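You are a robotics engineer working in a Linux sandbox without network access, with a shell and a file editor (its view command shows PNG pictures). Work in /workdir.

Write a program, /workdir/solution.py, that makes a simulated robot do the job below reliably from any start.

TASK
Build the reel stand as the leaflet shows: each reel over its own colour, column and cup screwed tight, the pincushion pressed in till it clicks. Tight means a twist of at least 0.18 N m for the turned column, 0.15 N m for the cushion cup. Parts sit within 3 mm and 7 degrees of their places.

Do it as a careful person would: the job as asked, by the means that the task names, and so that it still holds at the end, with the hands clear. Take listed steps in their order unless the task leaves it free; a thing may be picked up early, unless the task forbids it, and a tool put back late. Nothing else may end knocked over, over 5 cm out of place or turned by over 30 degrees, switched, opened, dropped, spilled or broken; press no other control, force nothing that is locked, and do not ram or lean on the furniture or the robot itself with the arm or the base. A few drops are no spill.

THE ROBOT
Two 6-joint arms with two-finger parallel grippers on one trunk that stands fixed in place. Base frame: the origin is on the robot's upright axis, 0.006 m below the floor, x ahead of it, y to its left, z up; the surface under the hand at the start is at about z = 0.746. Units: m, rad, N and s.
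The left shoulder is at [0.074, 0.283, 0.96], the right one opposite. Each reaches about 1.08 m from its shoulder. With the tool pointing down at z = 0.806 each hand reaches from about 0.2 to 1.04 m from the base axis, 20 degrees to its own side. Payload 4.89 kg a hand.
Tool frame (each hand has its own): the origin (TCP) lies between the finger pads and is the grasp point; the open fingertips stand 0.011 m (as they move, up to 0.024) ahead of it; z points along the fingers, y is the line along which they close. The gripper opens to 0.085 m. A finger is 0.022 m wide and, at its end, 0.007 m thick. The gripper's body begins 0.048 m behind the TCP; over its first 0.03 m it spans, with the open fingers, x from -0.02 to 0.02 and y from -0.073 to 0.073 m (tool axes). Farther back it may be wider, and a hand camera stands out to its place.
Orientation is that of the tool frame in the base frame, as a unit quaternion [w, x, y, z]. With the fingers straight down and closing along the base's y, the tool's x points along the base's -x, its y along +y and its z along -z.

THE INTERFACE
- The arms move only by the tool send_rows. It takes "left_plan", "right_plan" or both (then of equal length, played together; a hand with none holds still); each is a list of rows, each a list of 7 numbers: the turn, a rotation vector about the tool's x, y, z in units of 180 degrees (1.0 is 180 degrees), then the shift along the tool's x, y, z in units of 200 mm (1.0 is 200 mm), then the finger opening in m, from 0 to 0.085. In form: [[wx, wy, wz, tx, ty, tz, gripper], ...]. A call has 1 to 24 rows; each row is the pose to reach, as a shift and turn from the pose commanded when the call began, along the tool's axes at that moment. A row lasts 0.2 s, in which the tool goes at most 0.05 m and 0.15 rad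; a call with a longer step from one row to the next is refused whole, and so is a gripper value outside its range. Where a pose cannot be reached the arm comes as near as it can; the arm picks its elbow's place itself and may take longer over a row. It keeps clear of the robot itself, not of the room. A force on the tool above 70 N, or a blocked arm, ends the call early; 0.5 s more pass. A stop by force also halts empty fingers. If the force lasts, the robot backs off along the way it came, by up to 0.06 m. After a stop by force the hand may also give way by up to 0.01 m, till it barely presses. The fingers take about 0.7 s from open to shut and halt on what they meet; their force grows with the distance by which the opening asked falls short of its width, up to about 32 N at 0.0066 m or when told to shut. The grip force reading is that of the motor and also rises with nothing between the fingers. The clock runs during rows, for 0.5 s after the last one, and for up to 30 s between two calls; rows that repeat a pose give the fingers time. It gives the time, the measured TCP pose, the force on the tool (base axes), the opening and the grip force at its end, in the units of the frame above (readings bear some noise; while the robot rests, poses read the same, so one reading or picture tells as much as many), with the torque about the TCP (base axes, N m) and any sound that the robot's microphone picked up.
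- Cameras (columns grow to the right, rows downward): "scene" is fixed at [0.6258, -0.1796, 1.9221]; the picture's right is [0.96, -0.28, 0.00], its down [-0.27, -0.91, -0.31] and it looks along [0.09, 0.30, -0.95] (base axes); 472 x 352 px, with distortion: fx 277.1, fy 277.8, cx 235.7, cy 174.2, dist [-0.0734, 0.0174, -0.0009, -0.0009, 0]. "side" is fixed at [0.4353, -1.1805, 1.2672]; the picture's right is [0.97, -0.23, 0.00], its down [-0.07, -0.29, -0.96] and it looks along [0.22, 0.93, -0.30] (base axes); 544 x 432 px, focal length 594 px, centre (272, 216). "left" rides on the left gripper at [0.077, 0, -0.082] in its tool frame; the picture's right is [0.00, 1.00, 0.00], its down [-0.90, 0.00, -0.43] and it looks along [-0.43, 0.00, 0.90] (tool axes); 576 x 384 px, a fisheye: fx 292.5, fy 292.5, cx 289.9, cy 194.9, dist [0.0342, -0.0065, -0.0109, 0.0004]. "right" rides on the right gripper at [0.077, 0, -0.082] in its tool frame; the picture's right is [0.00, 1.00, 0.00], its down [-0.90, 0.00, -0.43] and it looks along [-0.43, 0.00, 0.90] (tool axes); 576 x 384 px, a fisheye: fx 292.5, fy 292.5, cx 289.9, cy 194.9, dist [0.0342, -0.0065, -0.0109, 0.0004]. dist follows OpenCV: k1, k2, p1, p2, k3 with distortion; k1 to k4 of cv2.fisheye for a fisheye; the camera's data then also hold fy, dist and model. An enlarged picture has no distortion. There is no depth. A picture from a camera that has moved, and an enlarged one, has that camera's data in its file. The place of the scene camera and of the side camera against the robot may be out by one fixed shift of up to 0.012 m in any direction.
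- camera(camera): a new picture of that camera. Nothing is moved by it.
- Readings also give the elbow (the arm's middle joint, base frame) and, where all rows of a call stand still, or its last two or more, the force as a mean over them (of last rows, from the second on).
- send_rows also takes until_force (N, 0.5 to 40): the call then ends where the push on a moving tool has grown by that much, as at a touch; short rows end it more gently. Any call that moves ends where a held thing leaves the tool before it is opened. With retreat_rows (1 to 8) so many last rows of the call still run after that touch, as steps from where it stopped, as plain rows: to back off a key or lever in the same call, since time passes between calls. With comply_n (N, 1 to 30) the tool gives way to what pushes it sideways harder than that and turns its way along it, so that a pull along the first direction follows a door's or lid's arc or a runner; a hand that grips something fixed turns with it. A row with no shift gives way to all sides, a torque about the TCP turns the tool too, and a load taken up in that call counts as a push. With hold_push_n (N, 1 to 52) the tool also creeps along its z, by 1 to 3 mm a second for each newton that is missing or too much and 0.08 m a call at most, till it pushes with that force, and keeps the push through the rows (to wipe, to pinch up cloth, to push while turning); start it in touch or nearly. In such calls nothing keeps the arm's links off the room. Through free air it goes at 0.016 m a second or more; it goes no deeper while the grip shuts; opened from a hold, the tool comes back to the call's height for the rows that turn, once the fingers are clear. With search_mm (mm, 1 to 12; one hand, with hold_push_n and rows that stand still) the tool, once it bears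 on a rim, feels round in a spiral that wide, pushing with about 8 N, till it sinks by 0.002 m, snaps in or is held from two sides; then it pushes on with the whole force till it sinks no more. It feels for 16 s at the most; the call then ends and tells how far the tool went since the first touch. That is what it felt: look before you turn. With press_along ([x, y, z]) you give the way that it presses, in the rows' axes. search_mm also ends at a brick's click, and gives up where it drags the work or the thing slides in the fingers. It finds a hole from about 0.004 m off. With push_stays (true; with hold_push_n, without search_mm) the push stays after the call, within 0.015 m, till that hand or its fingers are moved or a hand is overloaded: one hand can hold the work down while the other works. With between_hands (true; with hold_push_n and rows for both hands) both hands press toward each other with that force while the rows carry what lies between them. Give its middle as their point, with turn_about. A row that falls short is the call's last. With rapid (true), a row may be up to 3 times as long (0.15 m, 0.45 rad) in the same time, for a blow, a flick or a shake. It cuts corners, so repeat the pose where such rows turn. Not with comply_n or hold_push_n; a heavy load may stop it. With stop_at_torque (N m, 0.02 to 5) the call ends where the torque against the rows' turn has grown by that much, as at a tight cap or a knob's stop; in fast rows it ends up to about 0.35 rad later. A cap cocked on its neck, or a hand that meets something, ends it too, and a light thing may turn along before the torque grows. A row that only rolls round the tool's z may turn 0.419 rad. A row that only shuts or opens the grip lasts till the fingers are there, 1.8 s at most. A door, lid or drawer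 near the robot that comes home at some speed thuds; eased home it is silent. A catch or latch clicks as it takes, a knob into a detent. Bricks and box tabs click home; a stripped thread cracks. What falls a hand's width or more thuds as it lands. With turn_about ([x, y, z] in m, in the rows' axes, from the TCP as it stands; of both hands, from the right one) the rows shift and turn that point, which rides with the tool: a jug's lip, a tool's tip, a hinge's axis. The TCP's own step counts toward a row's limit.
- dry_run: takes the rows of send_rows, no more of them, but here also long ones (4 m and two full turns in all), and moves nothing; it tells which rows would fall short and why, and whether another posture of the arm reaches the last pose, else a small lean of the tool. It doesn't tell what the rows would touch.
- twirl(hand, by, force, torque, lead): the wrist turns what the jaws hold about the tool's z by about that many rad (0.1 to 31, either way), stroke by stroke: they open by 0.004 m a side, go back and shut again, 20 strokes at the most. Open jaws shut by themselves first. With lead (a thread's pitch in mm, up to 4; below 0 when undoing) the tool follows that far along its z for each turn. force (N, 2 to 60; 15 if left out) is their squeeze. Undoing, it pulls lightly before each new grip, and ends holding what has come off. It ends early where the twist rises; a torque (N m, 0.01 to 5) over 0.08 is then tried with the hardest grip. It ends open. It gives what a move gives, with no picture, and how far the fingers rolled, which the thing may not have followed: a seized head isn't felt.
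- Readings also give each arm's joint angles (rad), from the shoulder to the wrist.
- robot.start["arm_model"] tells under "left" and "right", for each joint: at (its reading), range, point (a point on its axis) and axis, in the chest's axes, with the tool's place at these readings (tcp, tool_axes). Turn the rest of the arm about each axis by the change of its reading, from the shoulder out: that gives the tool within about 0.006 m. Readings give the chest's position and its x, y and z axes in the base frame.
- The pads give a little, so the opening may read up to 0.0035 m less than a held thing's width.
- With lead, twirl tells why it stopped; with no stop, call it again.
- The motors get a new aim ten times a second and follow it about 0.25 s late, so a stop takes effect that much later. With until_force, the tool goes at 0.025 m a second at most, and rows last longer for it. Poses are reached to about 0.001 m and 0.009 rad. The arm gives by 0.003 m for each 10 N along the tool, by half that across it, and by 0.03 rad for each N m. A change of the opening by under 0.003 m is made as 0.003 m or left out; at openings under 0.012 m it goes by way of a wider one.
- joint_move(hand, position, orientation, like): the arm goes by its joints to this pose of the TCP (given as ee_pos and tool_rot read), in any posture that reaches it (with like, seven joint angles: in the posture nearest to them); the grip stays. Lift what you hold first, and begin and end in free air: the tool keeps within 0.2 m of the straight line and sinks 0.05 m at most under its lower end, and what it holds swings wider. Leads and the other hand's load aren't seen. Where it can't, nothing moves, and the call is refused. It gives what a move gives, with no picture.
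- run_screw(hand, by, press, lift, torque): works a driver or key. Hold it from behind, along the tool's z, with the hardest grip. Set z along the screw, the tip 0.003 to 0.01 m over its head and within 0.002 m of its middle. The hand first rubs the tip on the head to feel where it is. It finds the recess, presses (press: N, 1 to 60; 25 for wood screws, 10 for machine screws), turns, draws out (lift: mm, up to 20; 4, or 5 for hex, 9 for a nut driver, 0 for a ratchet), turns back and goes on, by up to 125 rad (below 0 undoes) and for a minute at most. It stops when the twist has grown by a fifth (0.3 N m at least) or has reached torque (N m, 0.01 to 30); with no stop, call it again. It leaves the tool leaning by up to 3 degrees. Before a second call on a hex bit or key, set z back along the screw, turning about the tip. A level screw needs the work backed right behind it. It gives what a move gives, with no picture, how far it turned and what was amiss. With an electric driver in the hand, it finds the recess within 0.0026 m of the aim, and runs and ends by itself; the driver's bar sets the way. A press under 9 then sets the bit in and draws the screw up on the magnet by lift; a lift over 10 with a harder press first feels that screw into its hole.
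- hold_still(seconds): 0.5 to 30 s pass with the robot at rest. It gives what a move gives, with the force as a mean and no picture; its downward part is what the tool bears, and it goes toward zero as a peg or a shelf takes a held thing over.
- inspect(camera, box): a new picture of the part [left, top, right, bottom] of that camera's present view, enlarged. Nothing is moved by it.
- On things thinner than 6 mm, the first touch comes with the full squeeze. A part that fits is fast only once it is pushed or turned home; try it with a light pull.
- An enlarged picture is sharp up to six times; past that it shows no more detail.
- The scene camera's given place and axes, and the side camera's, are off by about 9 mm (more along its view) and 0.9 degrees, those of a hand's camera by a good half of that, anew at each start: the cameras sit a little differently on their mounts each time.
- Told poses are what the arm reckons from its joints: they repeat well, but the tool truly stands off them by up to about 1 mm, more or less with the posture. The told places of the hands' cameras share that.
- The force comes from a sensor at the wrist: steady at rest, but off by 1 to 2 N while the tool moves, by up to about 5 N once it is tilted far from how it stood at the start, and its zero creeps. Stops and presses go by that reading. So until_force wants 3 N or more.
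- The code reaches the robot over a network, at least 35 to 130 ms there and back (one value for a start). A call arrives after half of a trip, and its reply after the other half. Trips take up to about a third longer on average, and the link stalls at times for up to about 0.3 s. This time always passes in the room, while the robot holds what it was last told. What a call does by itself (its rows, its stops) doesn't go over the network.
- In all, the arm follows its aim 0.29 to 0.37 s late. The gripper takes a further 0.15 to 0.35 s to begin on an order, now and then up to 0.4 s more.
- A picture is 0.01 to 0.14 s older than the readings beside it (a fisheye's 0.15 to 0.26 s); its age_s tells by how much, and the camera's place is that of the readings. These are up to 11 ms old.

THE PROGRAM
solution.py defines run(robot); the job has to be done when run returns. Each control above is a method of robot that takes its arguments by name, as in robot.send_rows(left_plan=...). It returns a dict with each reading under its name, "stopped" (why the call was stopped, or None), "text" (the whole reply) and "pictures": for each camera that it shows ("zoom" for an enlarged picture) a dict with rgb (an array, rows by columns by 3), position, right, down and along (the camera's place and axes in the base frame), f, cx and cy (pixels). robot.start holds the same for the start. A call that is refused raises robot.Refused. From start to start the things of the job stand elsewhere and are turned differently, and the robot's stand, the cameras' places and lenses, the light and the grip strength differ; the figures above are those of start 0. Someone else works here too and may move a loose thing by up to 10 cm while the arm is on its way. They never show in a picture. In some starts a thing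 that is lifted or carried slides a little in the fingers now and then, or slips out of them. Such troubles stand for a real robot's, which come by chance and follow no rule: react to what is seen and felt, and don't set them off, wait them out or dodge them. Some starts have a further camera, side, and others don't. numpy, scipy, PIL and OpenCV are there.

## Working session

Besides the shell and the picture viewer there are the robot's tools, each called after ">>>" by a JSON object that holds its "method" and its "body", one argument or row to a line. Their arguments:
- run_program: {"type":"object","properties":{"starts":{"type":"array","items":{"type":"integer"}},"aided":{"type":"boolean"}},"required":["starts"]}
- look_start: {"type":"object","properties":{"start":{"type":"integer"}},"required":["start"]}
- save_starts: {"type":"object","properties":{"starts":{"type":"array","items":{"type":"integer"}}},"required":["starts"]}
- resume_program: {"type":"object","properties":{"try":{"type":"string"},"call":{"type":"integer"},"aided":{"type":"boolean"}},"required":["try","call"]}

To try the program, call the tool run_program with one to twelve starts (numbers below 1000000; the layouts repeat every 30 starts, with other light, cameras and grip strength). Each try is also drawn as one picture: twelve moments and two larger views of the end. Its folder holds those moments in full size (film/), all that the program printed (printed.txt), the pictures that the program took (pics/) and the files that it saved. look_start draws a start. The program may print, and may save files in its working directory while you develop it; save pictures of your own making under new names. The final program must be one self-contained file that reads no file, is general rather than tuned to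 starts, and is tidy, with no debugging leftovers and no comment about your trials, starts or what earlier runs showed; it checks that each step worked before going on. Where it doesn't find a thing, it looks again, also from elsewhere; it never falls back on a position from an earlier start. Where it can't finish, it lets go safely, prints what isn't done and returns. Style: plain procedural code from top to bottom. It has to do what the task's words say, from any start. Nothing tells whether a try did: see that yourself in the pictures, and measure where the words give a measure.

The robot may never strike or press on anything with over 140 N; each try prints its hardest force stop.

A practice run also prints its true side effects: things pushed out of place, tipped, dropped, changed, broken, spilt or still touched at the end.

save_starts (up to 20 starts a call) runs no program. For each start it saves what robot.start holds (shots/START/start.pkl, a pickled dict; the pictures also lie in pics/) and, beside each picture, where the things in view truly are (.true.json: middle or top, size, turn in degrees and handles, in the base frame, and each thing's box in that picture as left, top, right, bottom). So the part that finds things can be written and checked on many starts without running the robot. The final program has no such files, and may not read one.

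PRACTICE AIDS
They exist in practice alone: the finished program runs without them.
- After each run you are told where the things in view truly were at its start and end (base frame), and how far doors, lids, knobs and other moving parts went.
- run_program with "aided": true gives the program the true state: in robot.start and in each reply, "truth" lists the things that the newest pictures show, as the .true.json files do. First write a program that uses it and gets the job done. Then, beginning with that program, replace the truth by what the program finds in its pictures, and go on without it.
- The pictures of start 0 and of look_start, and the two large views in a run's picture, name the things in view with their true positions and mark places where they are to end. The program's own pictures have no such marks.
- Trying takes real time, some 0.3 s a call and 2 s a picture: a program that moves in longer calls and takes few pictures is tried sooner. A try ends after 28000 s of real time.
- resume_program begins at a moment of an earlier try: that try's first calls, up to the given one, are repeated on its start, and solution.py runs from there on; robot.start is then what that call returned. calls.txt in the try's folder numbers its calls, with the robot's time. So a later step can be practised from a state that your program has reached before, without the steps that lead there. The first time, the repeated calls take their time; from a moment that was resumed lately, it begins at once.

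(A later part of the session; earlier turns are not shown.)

View /workdir/pics/z274.png

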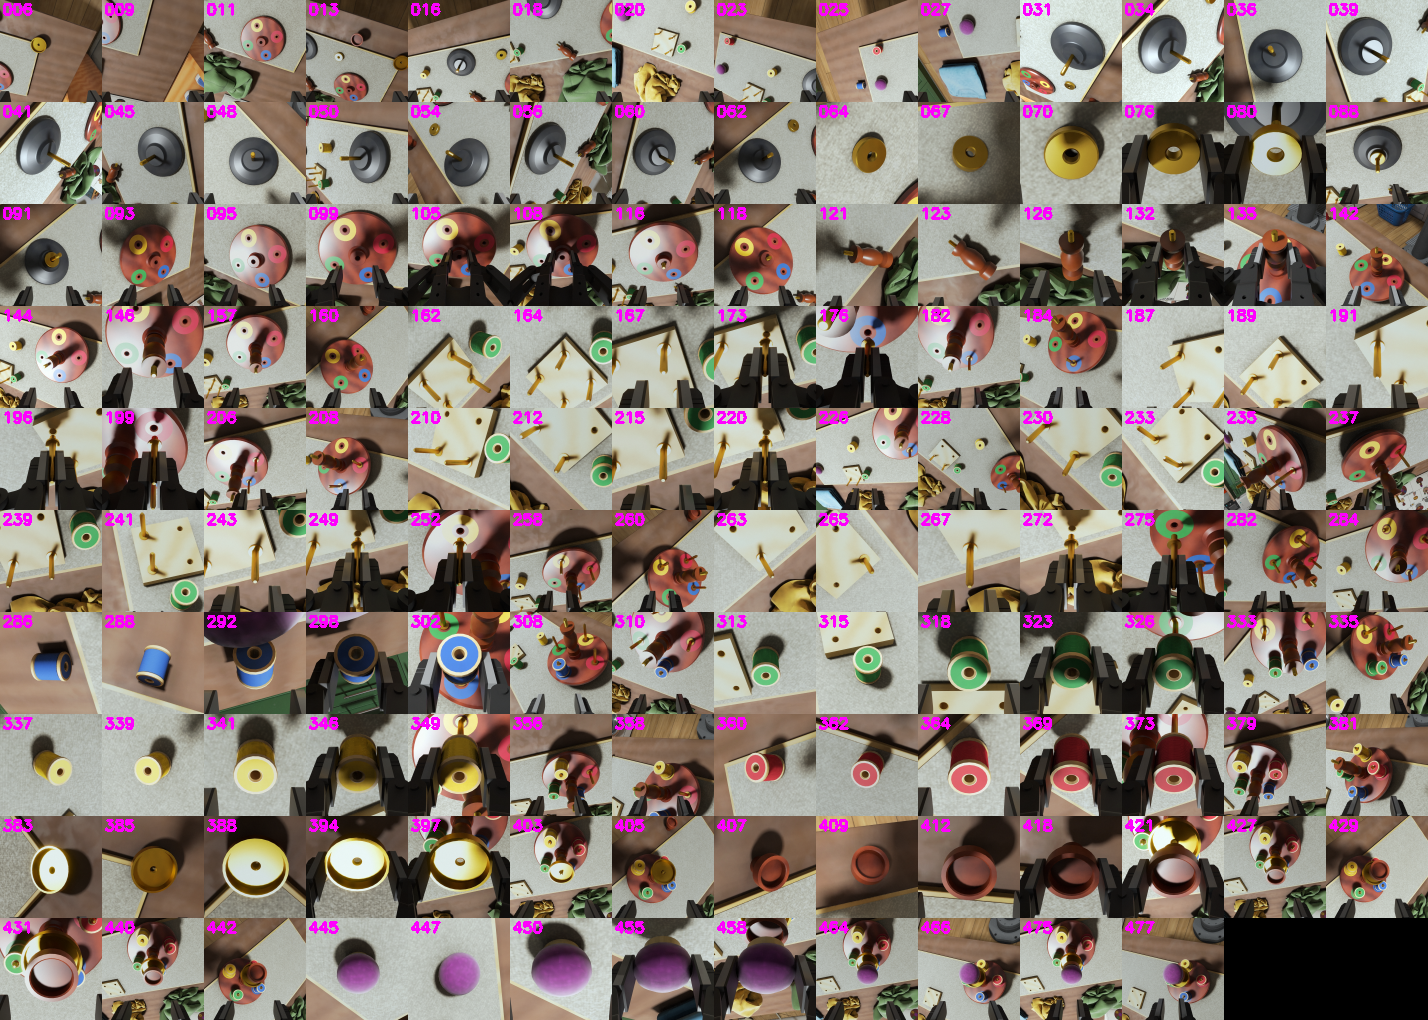

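View /workdir/pics/z275.png

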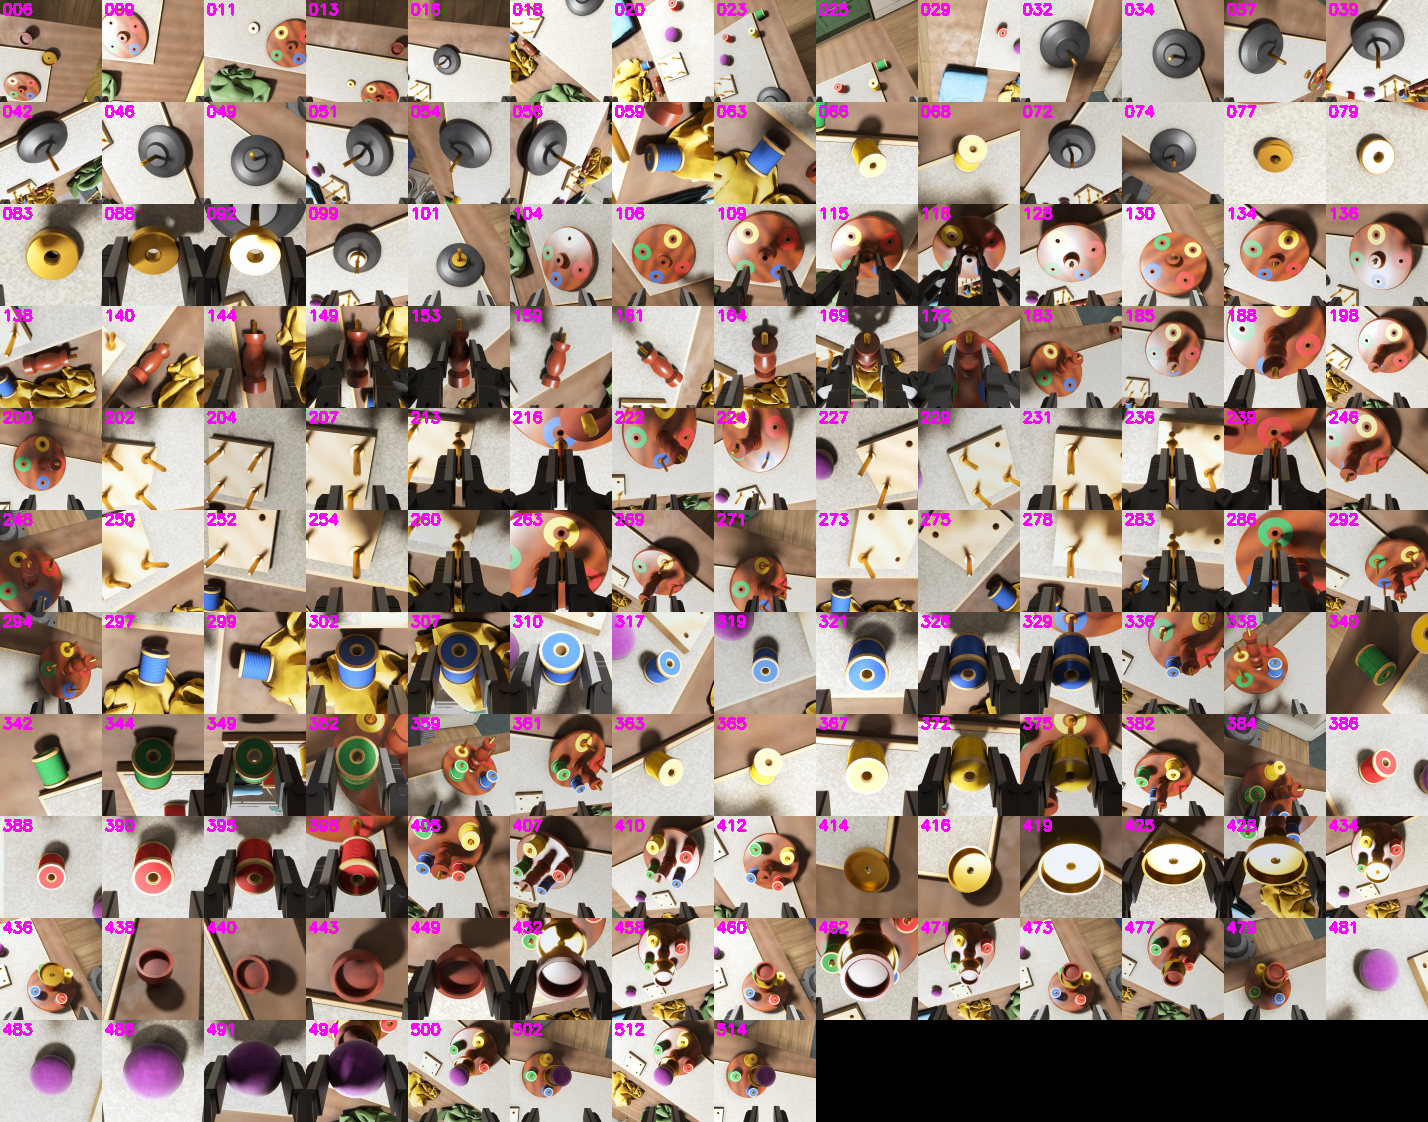

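View /workdir/pics/z276.png

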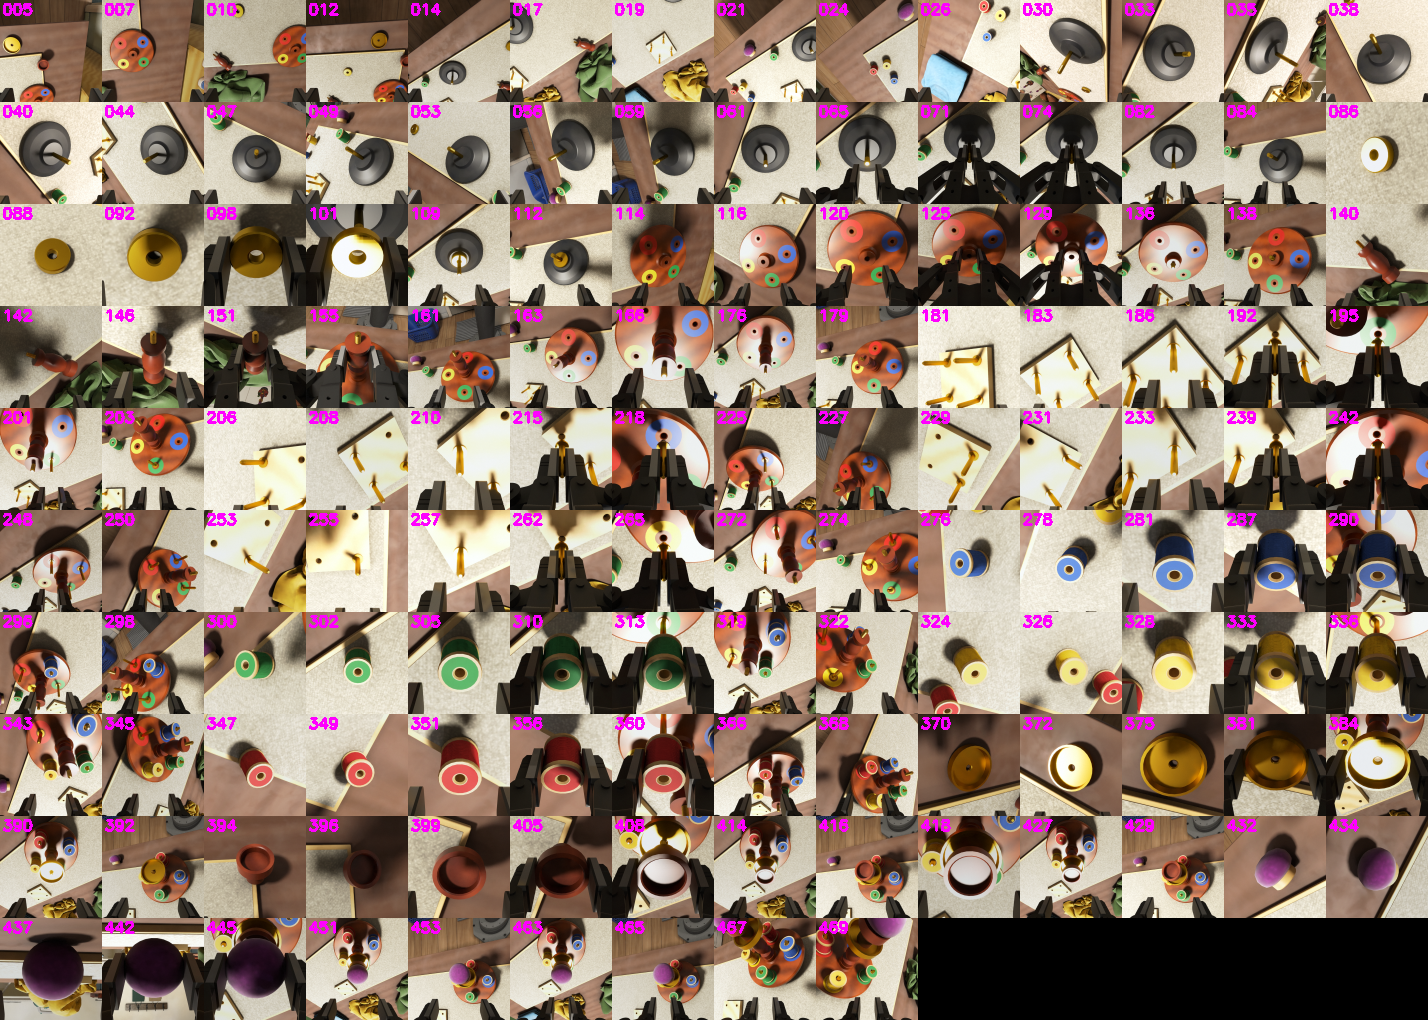

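View /workdir/pics/z277.png

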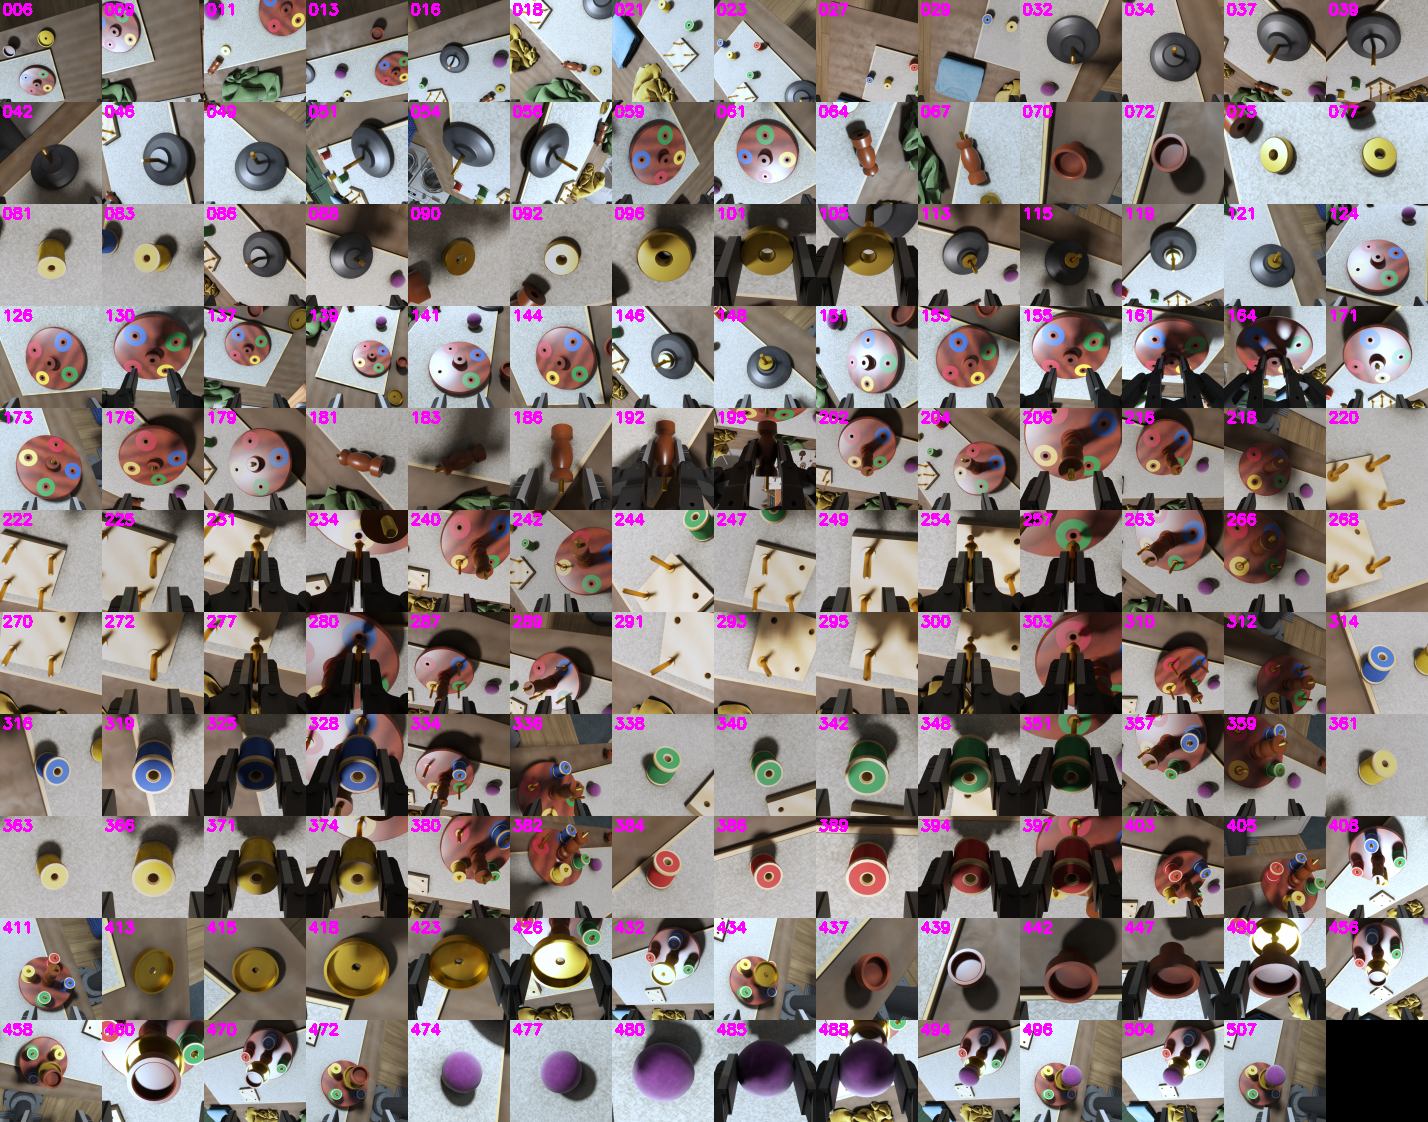

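View /workdir/pics/z278.png

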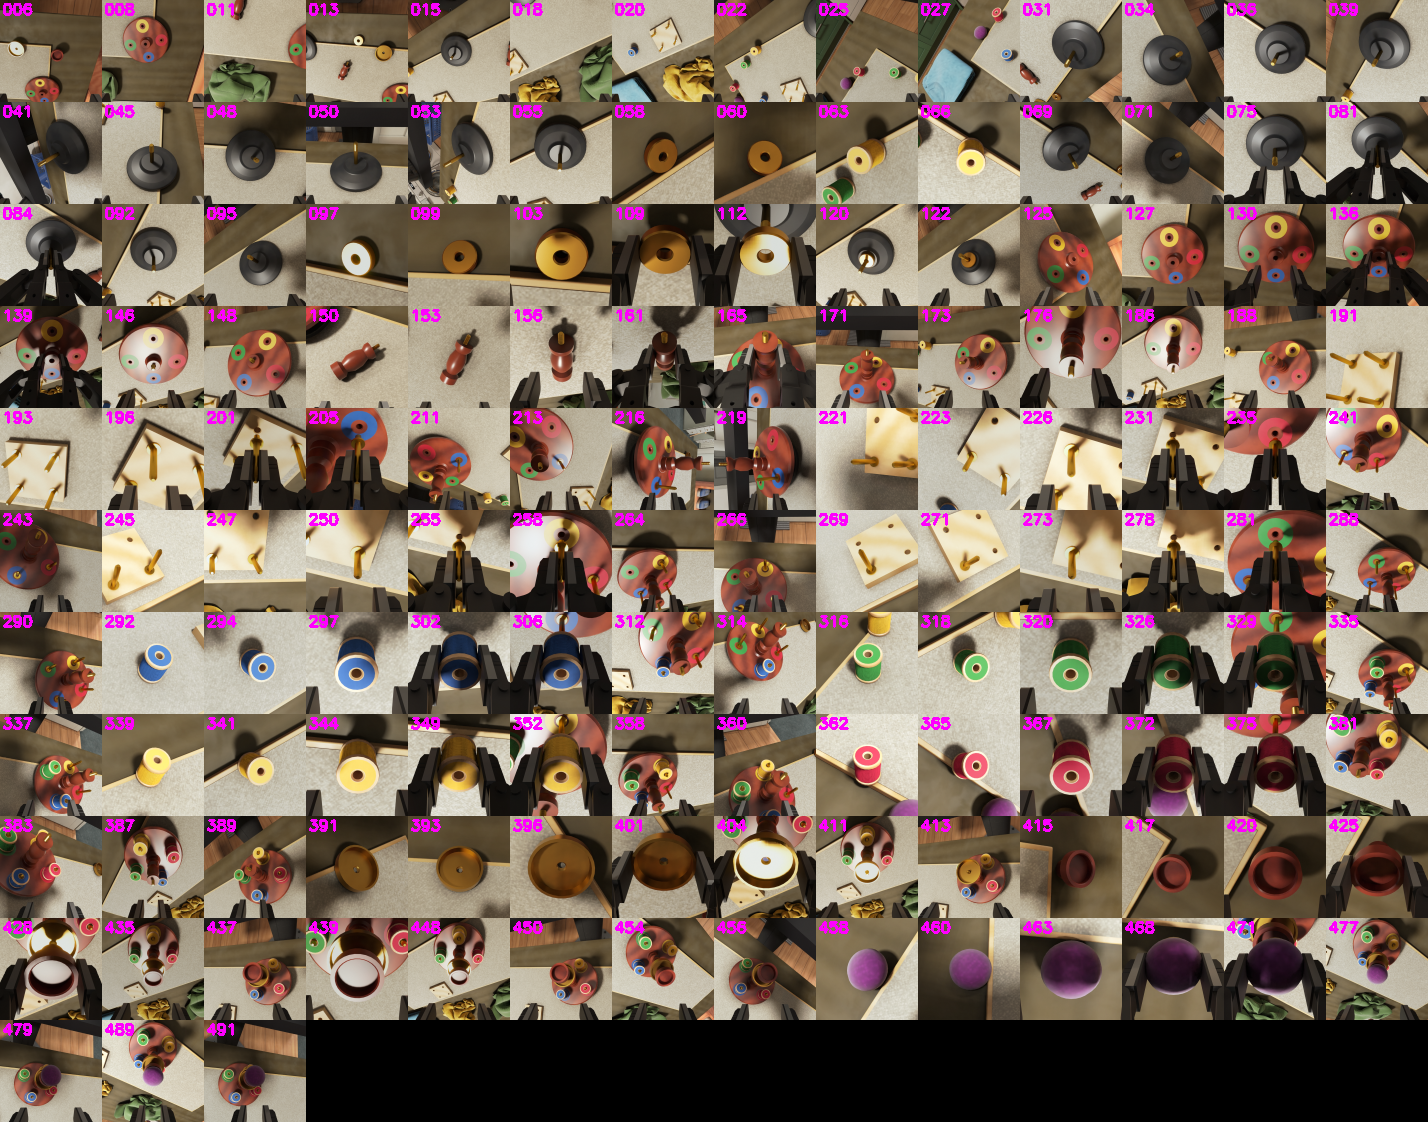

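View /workdir/pics/z280.png

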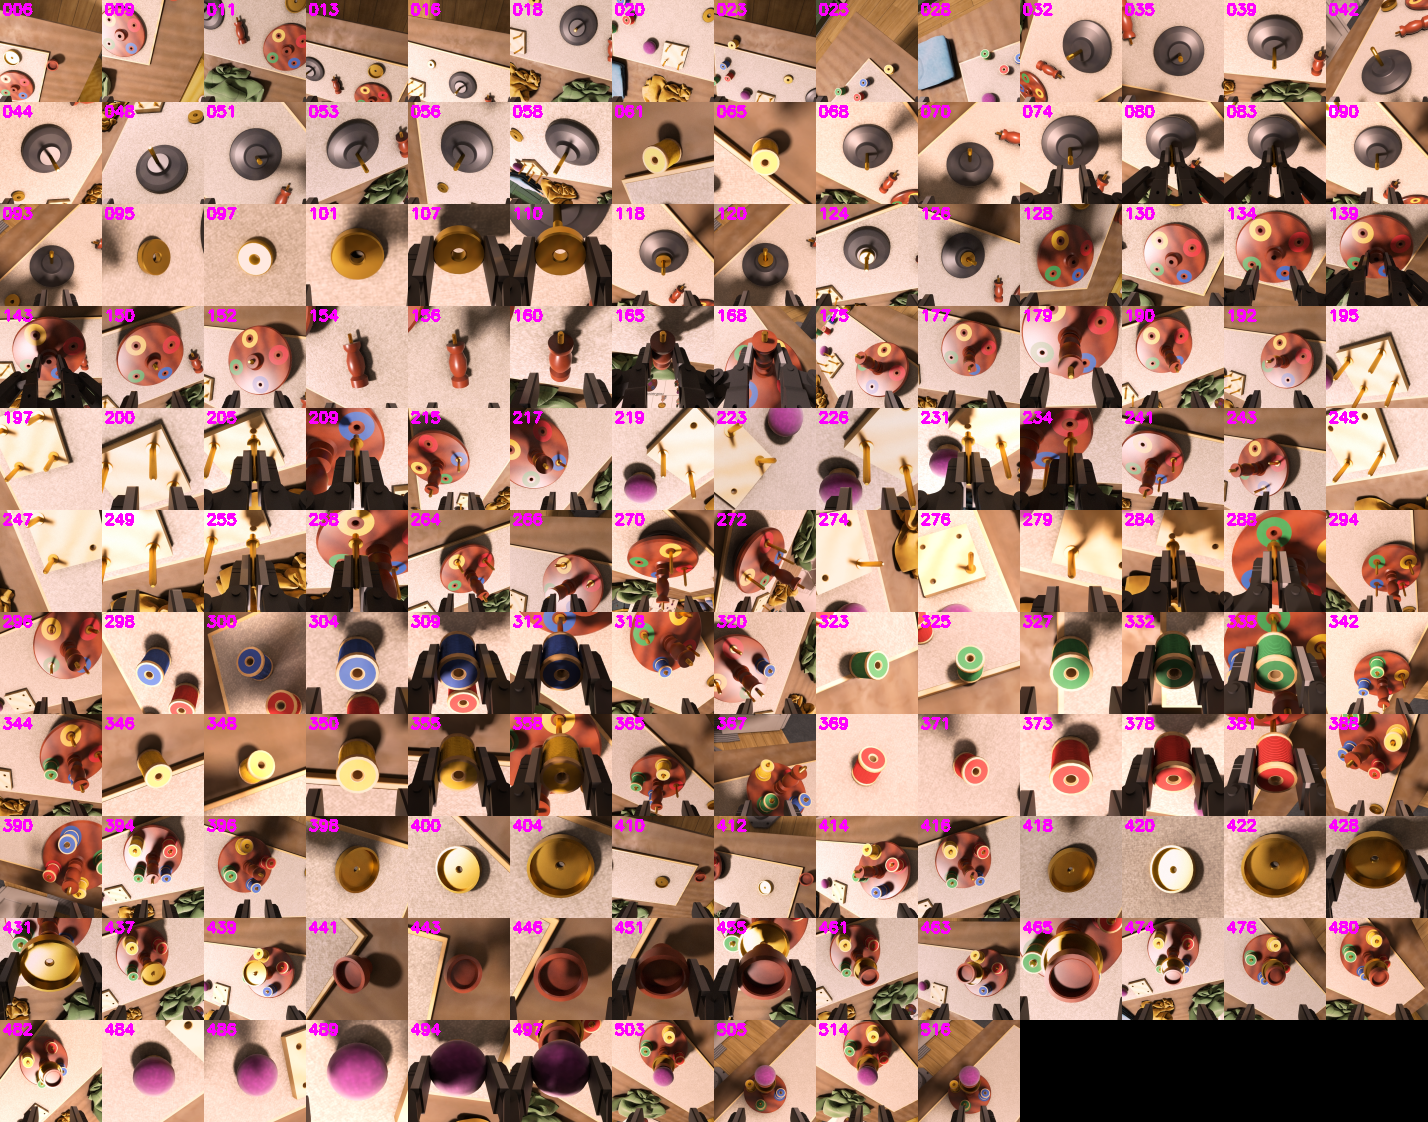

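View /workdir/pics/z281.png

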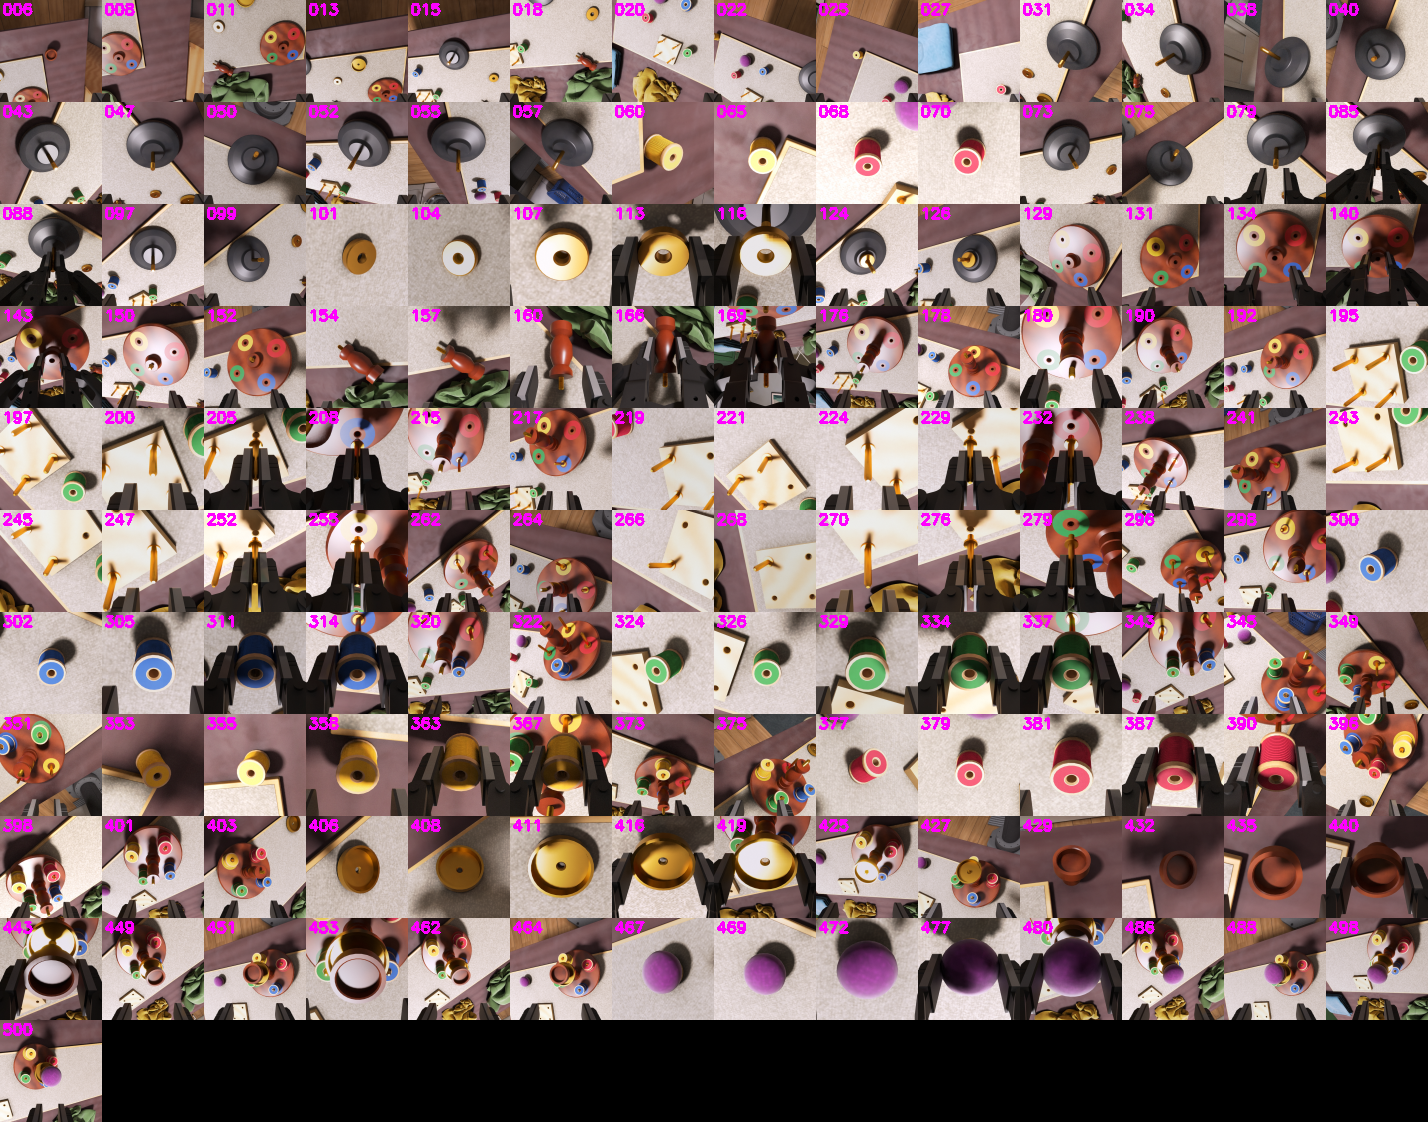

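View /workdir/pics/z282.png

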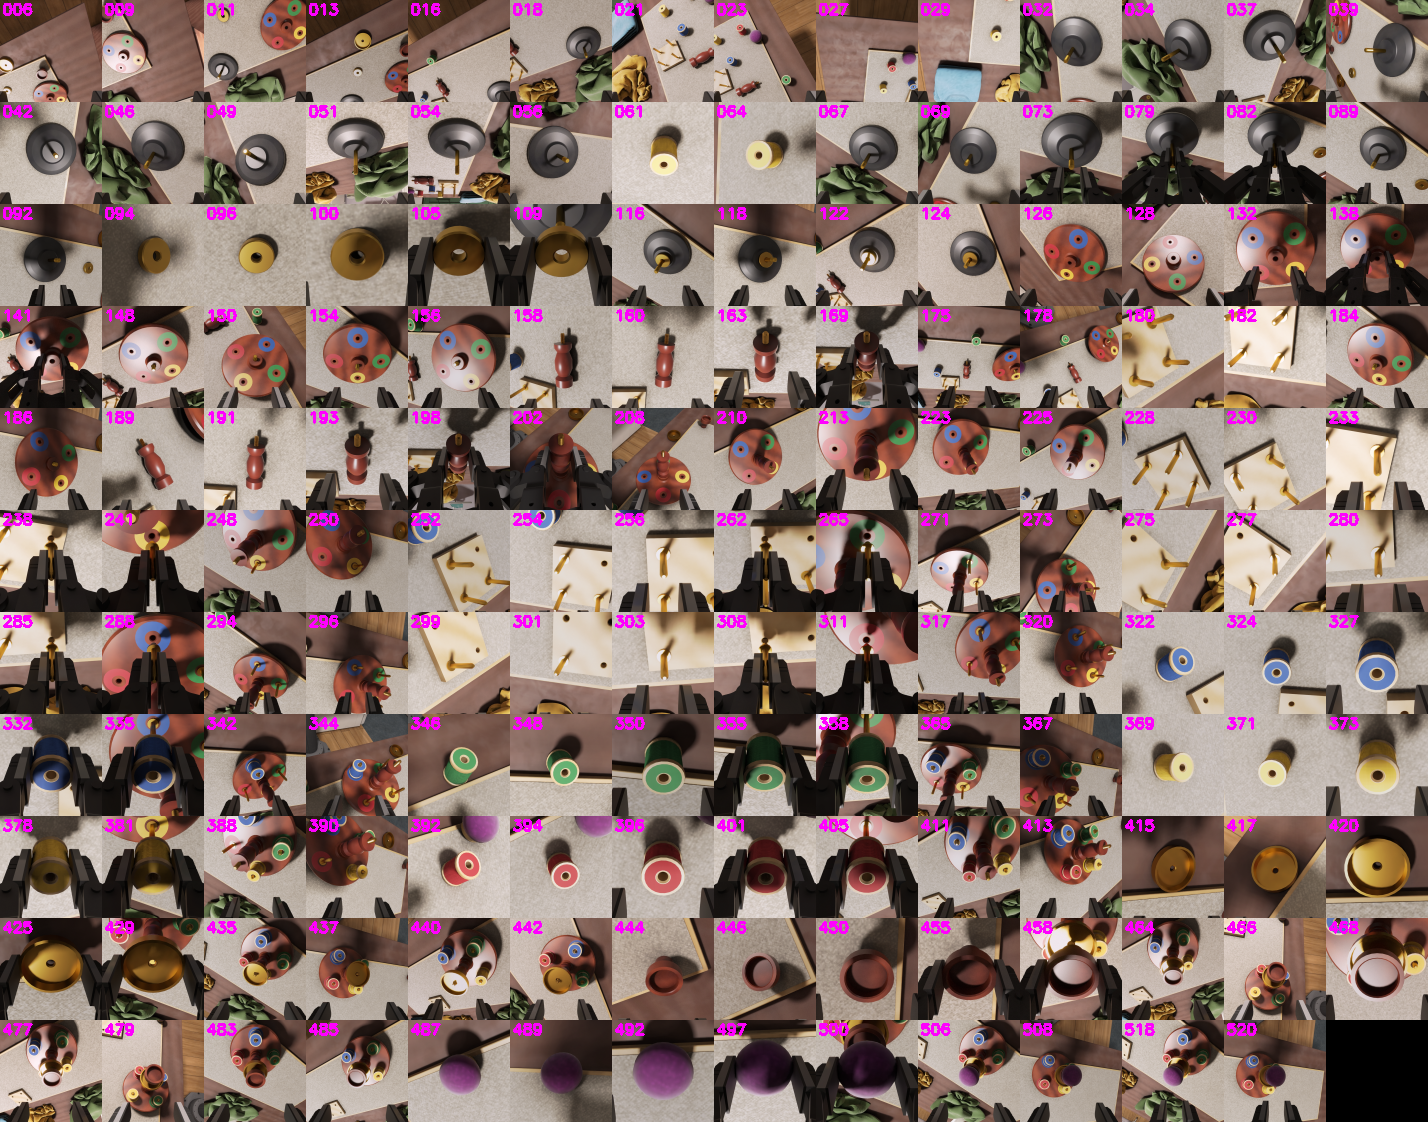

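View /workdir/pics/z283.png

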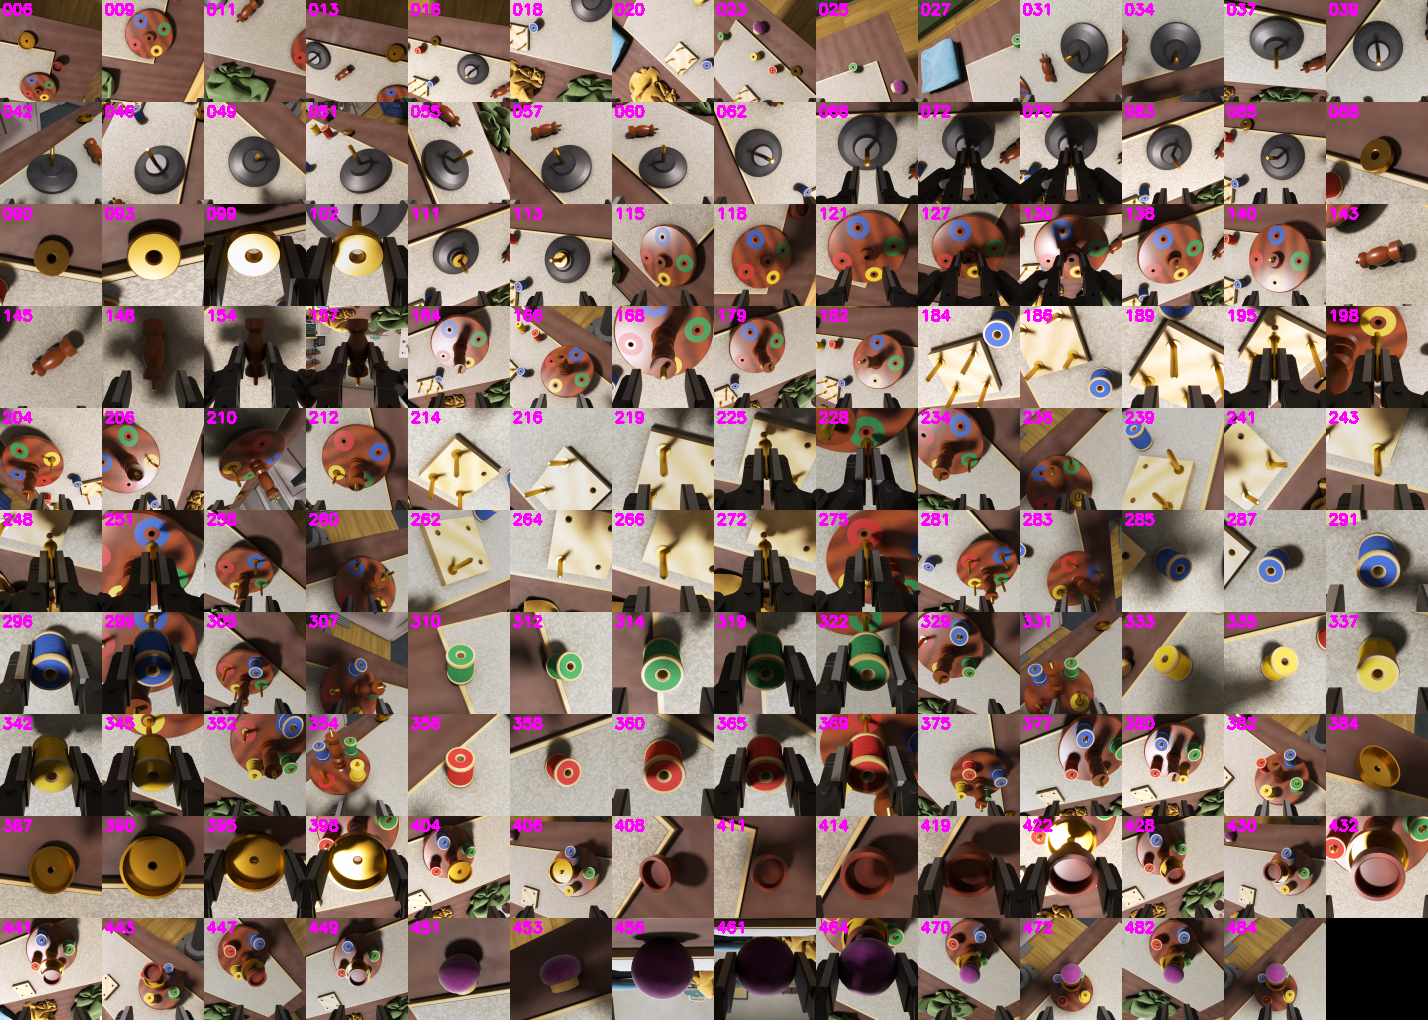

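View /workdir/pics/z284.png

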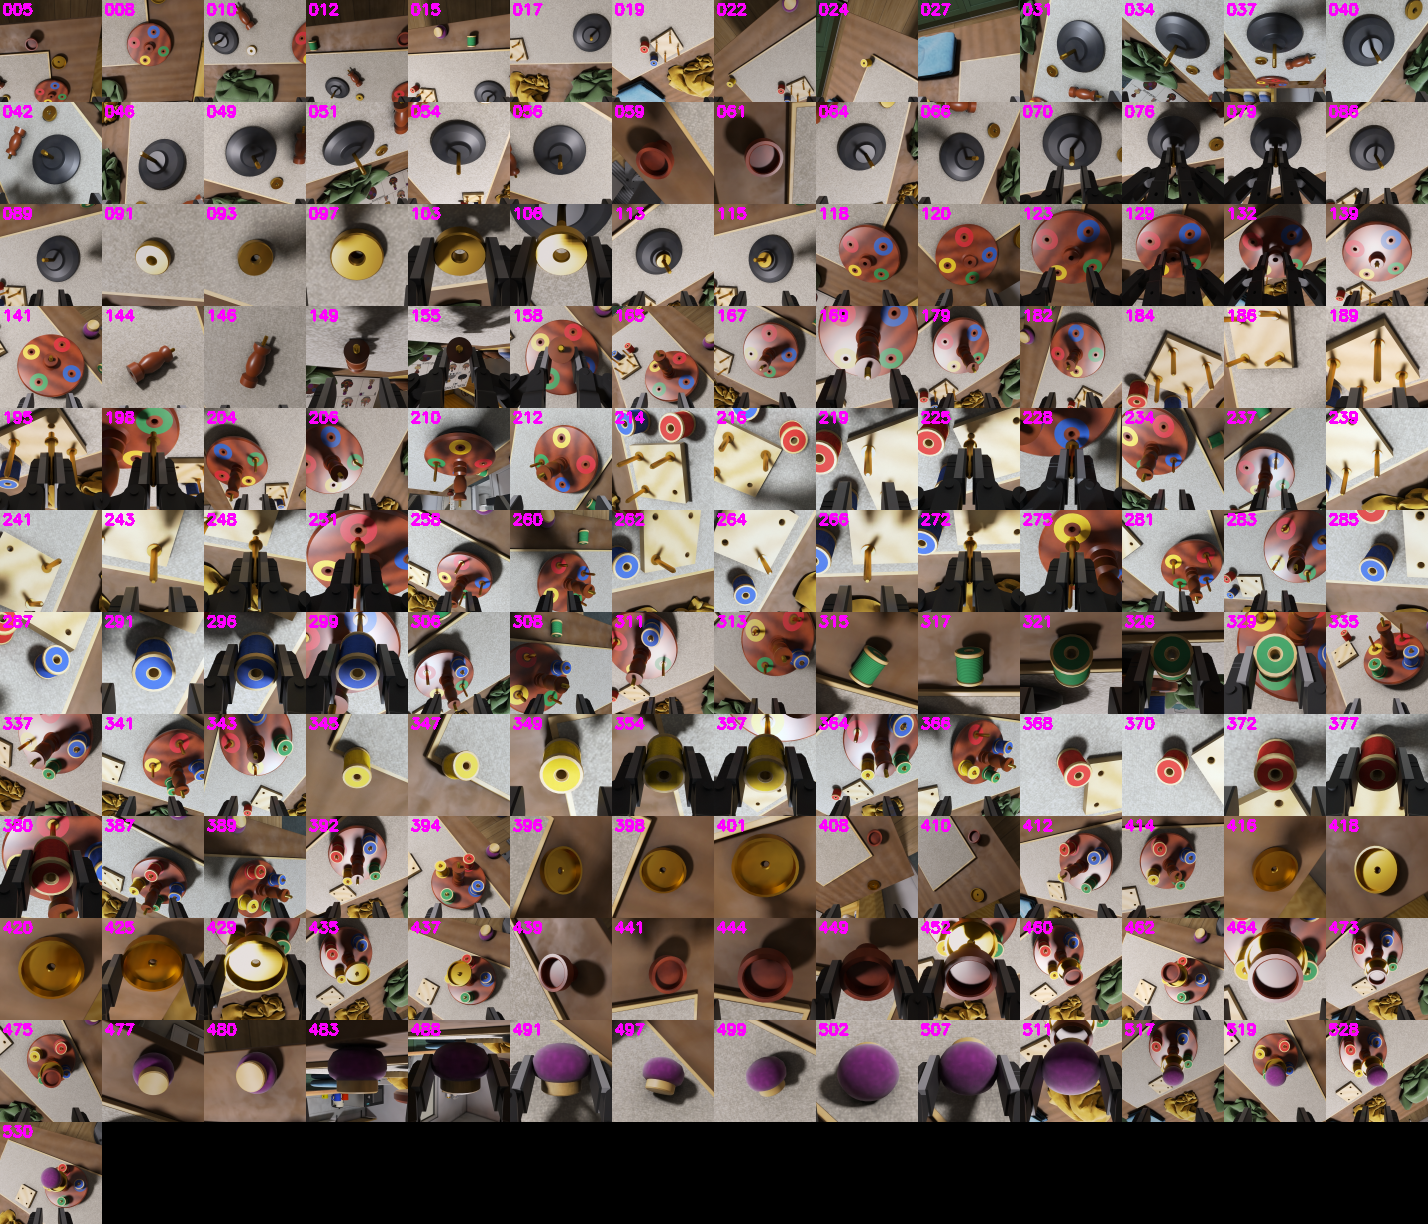

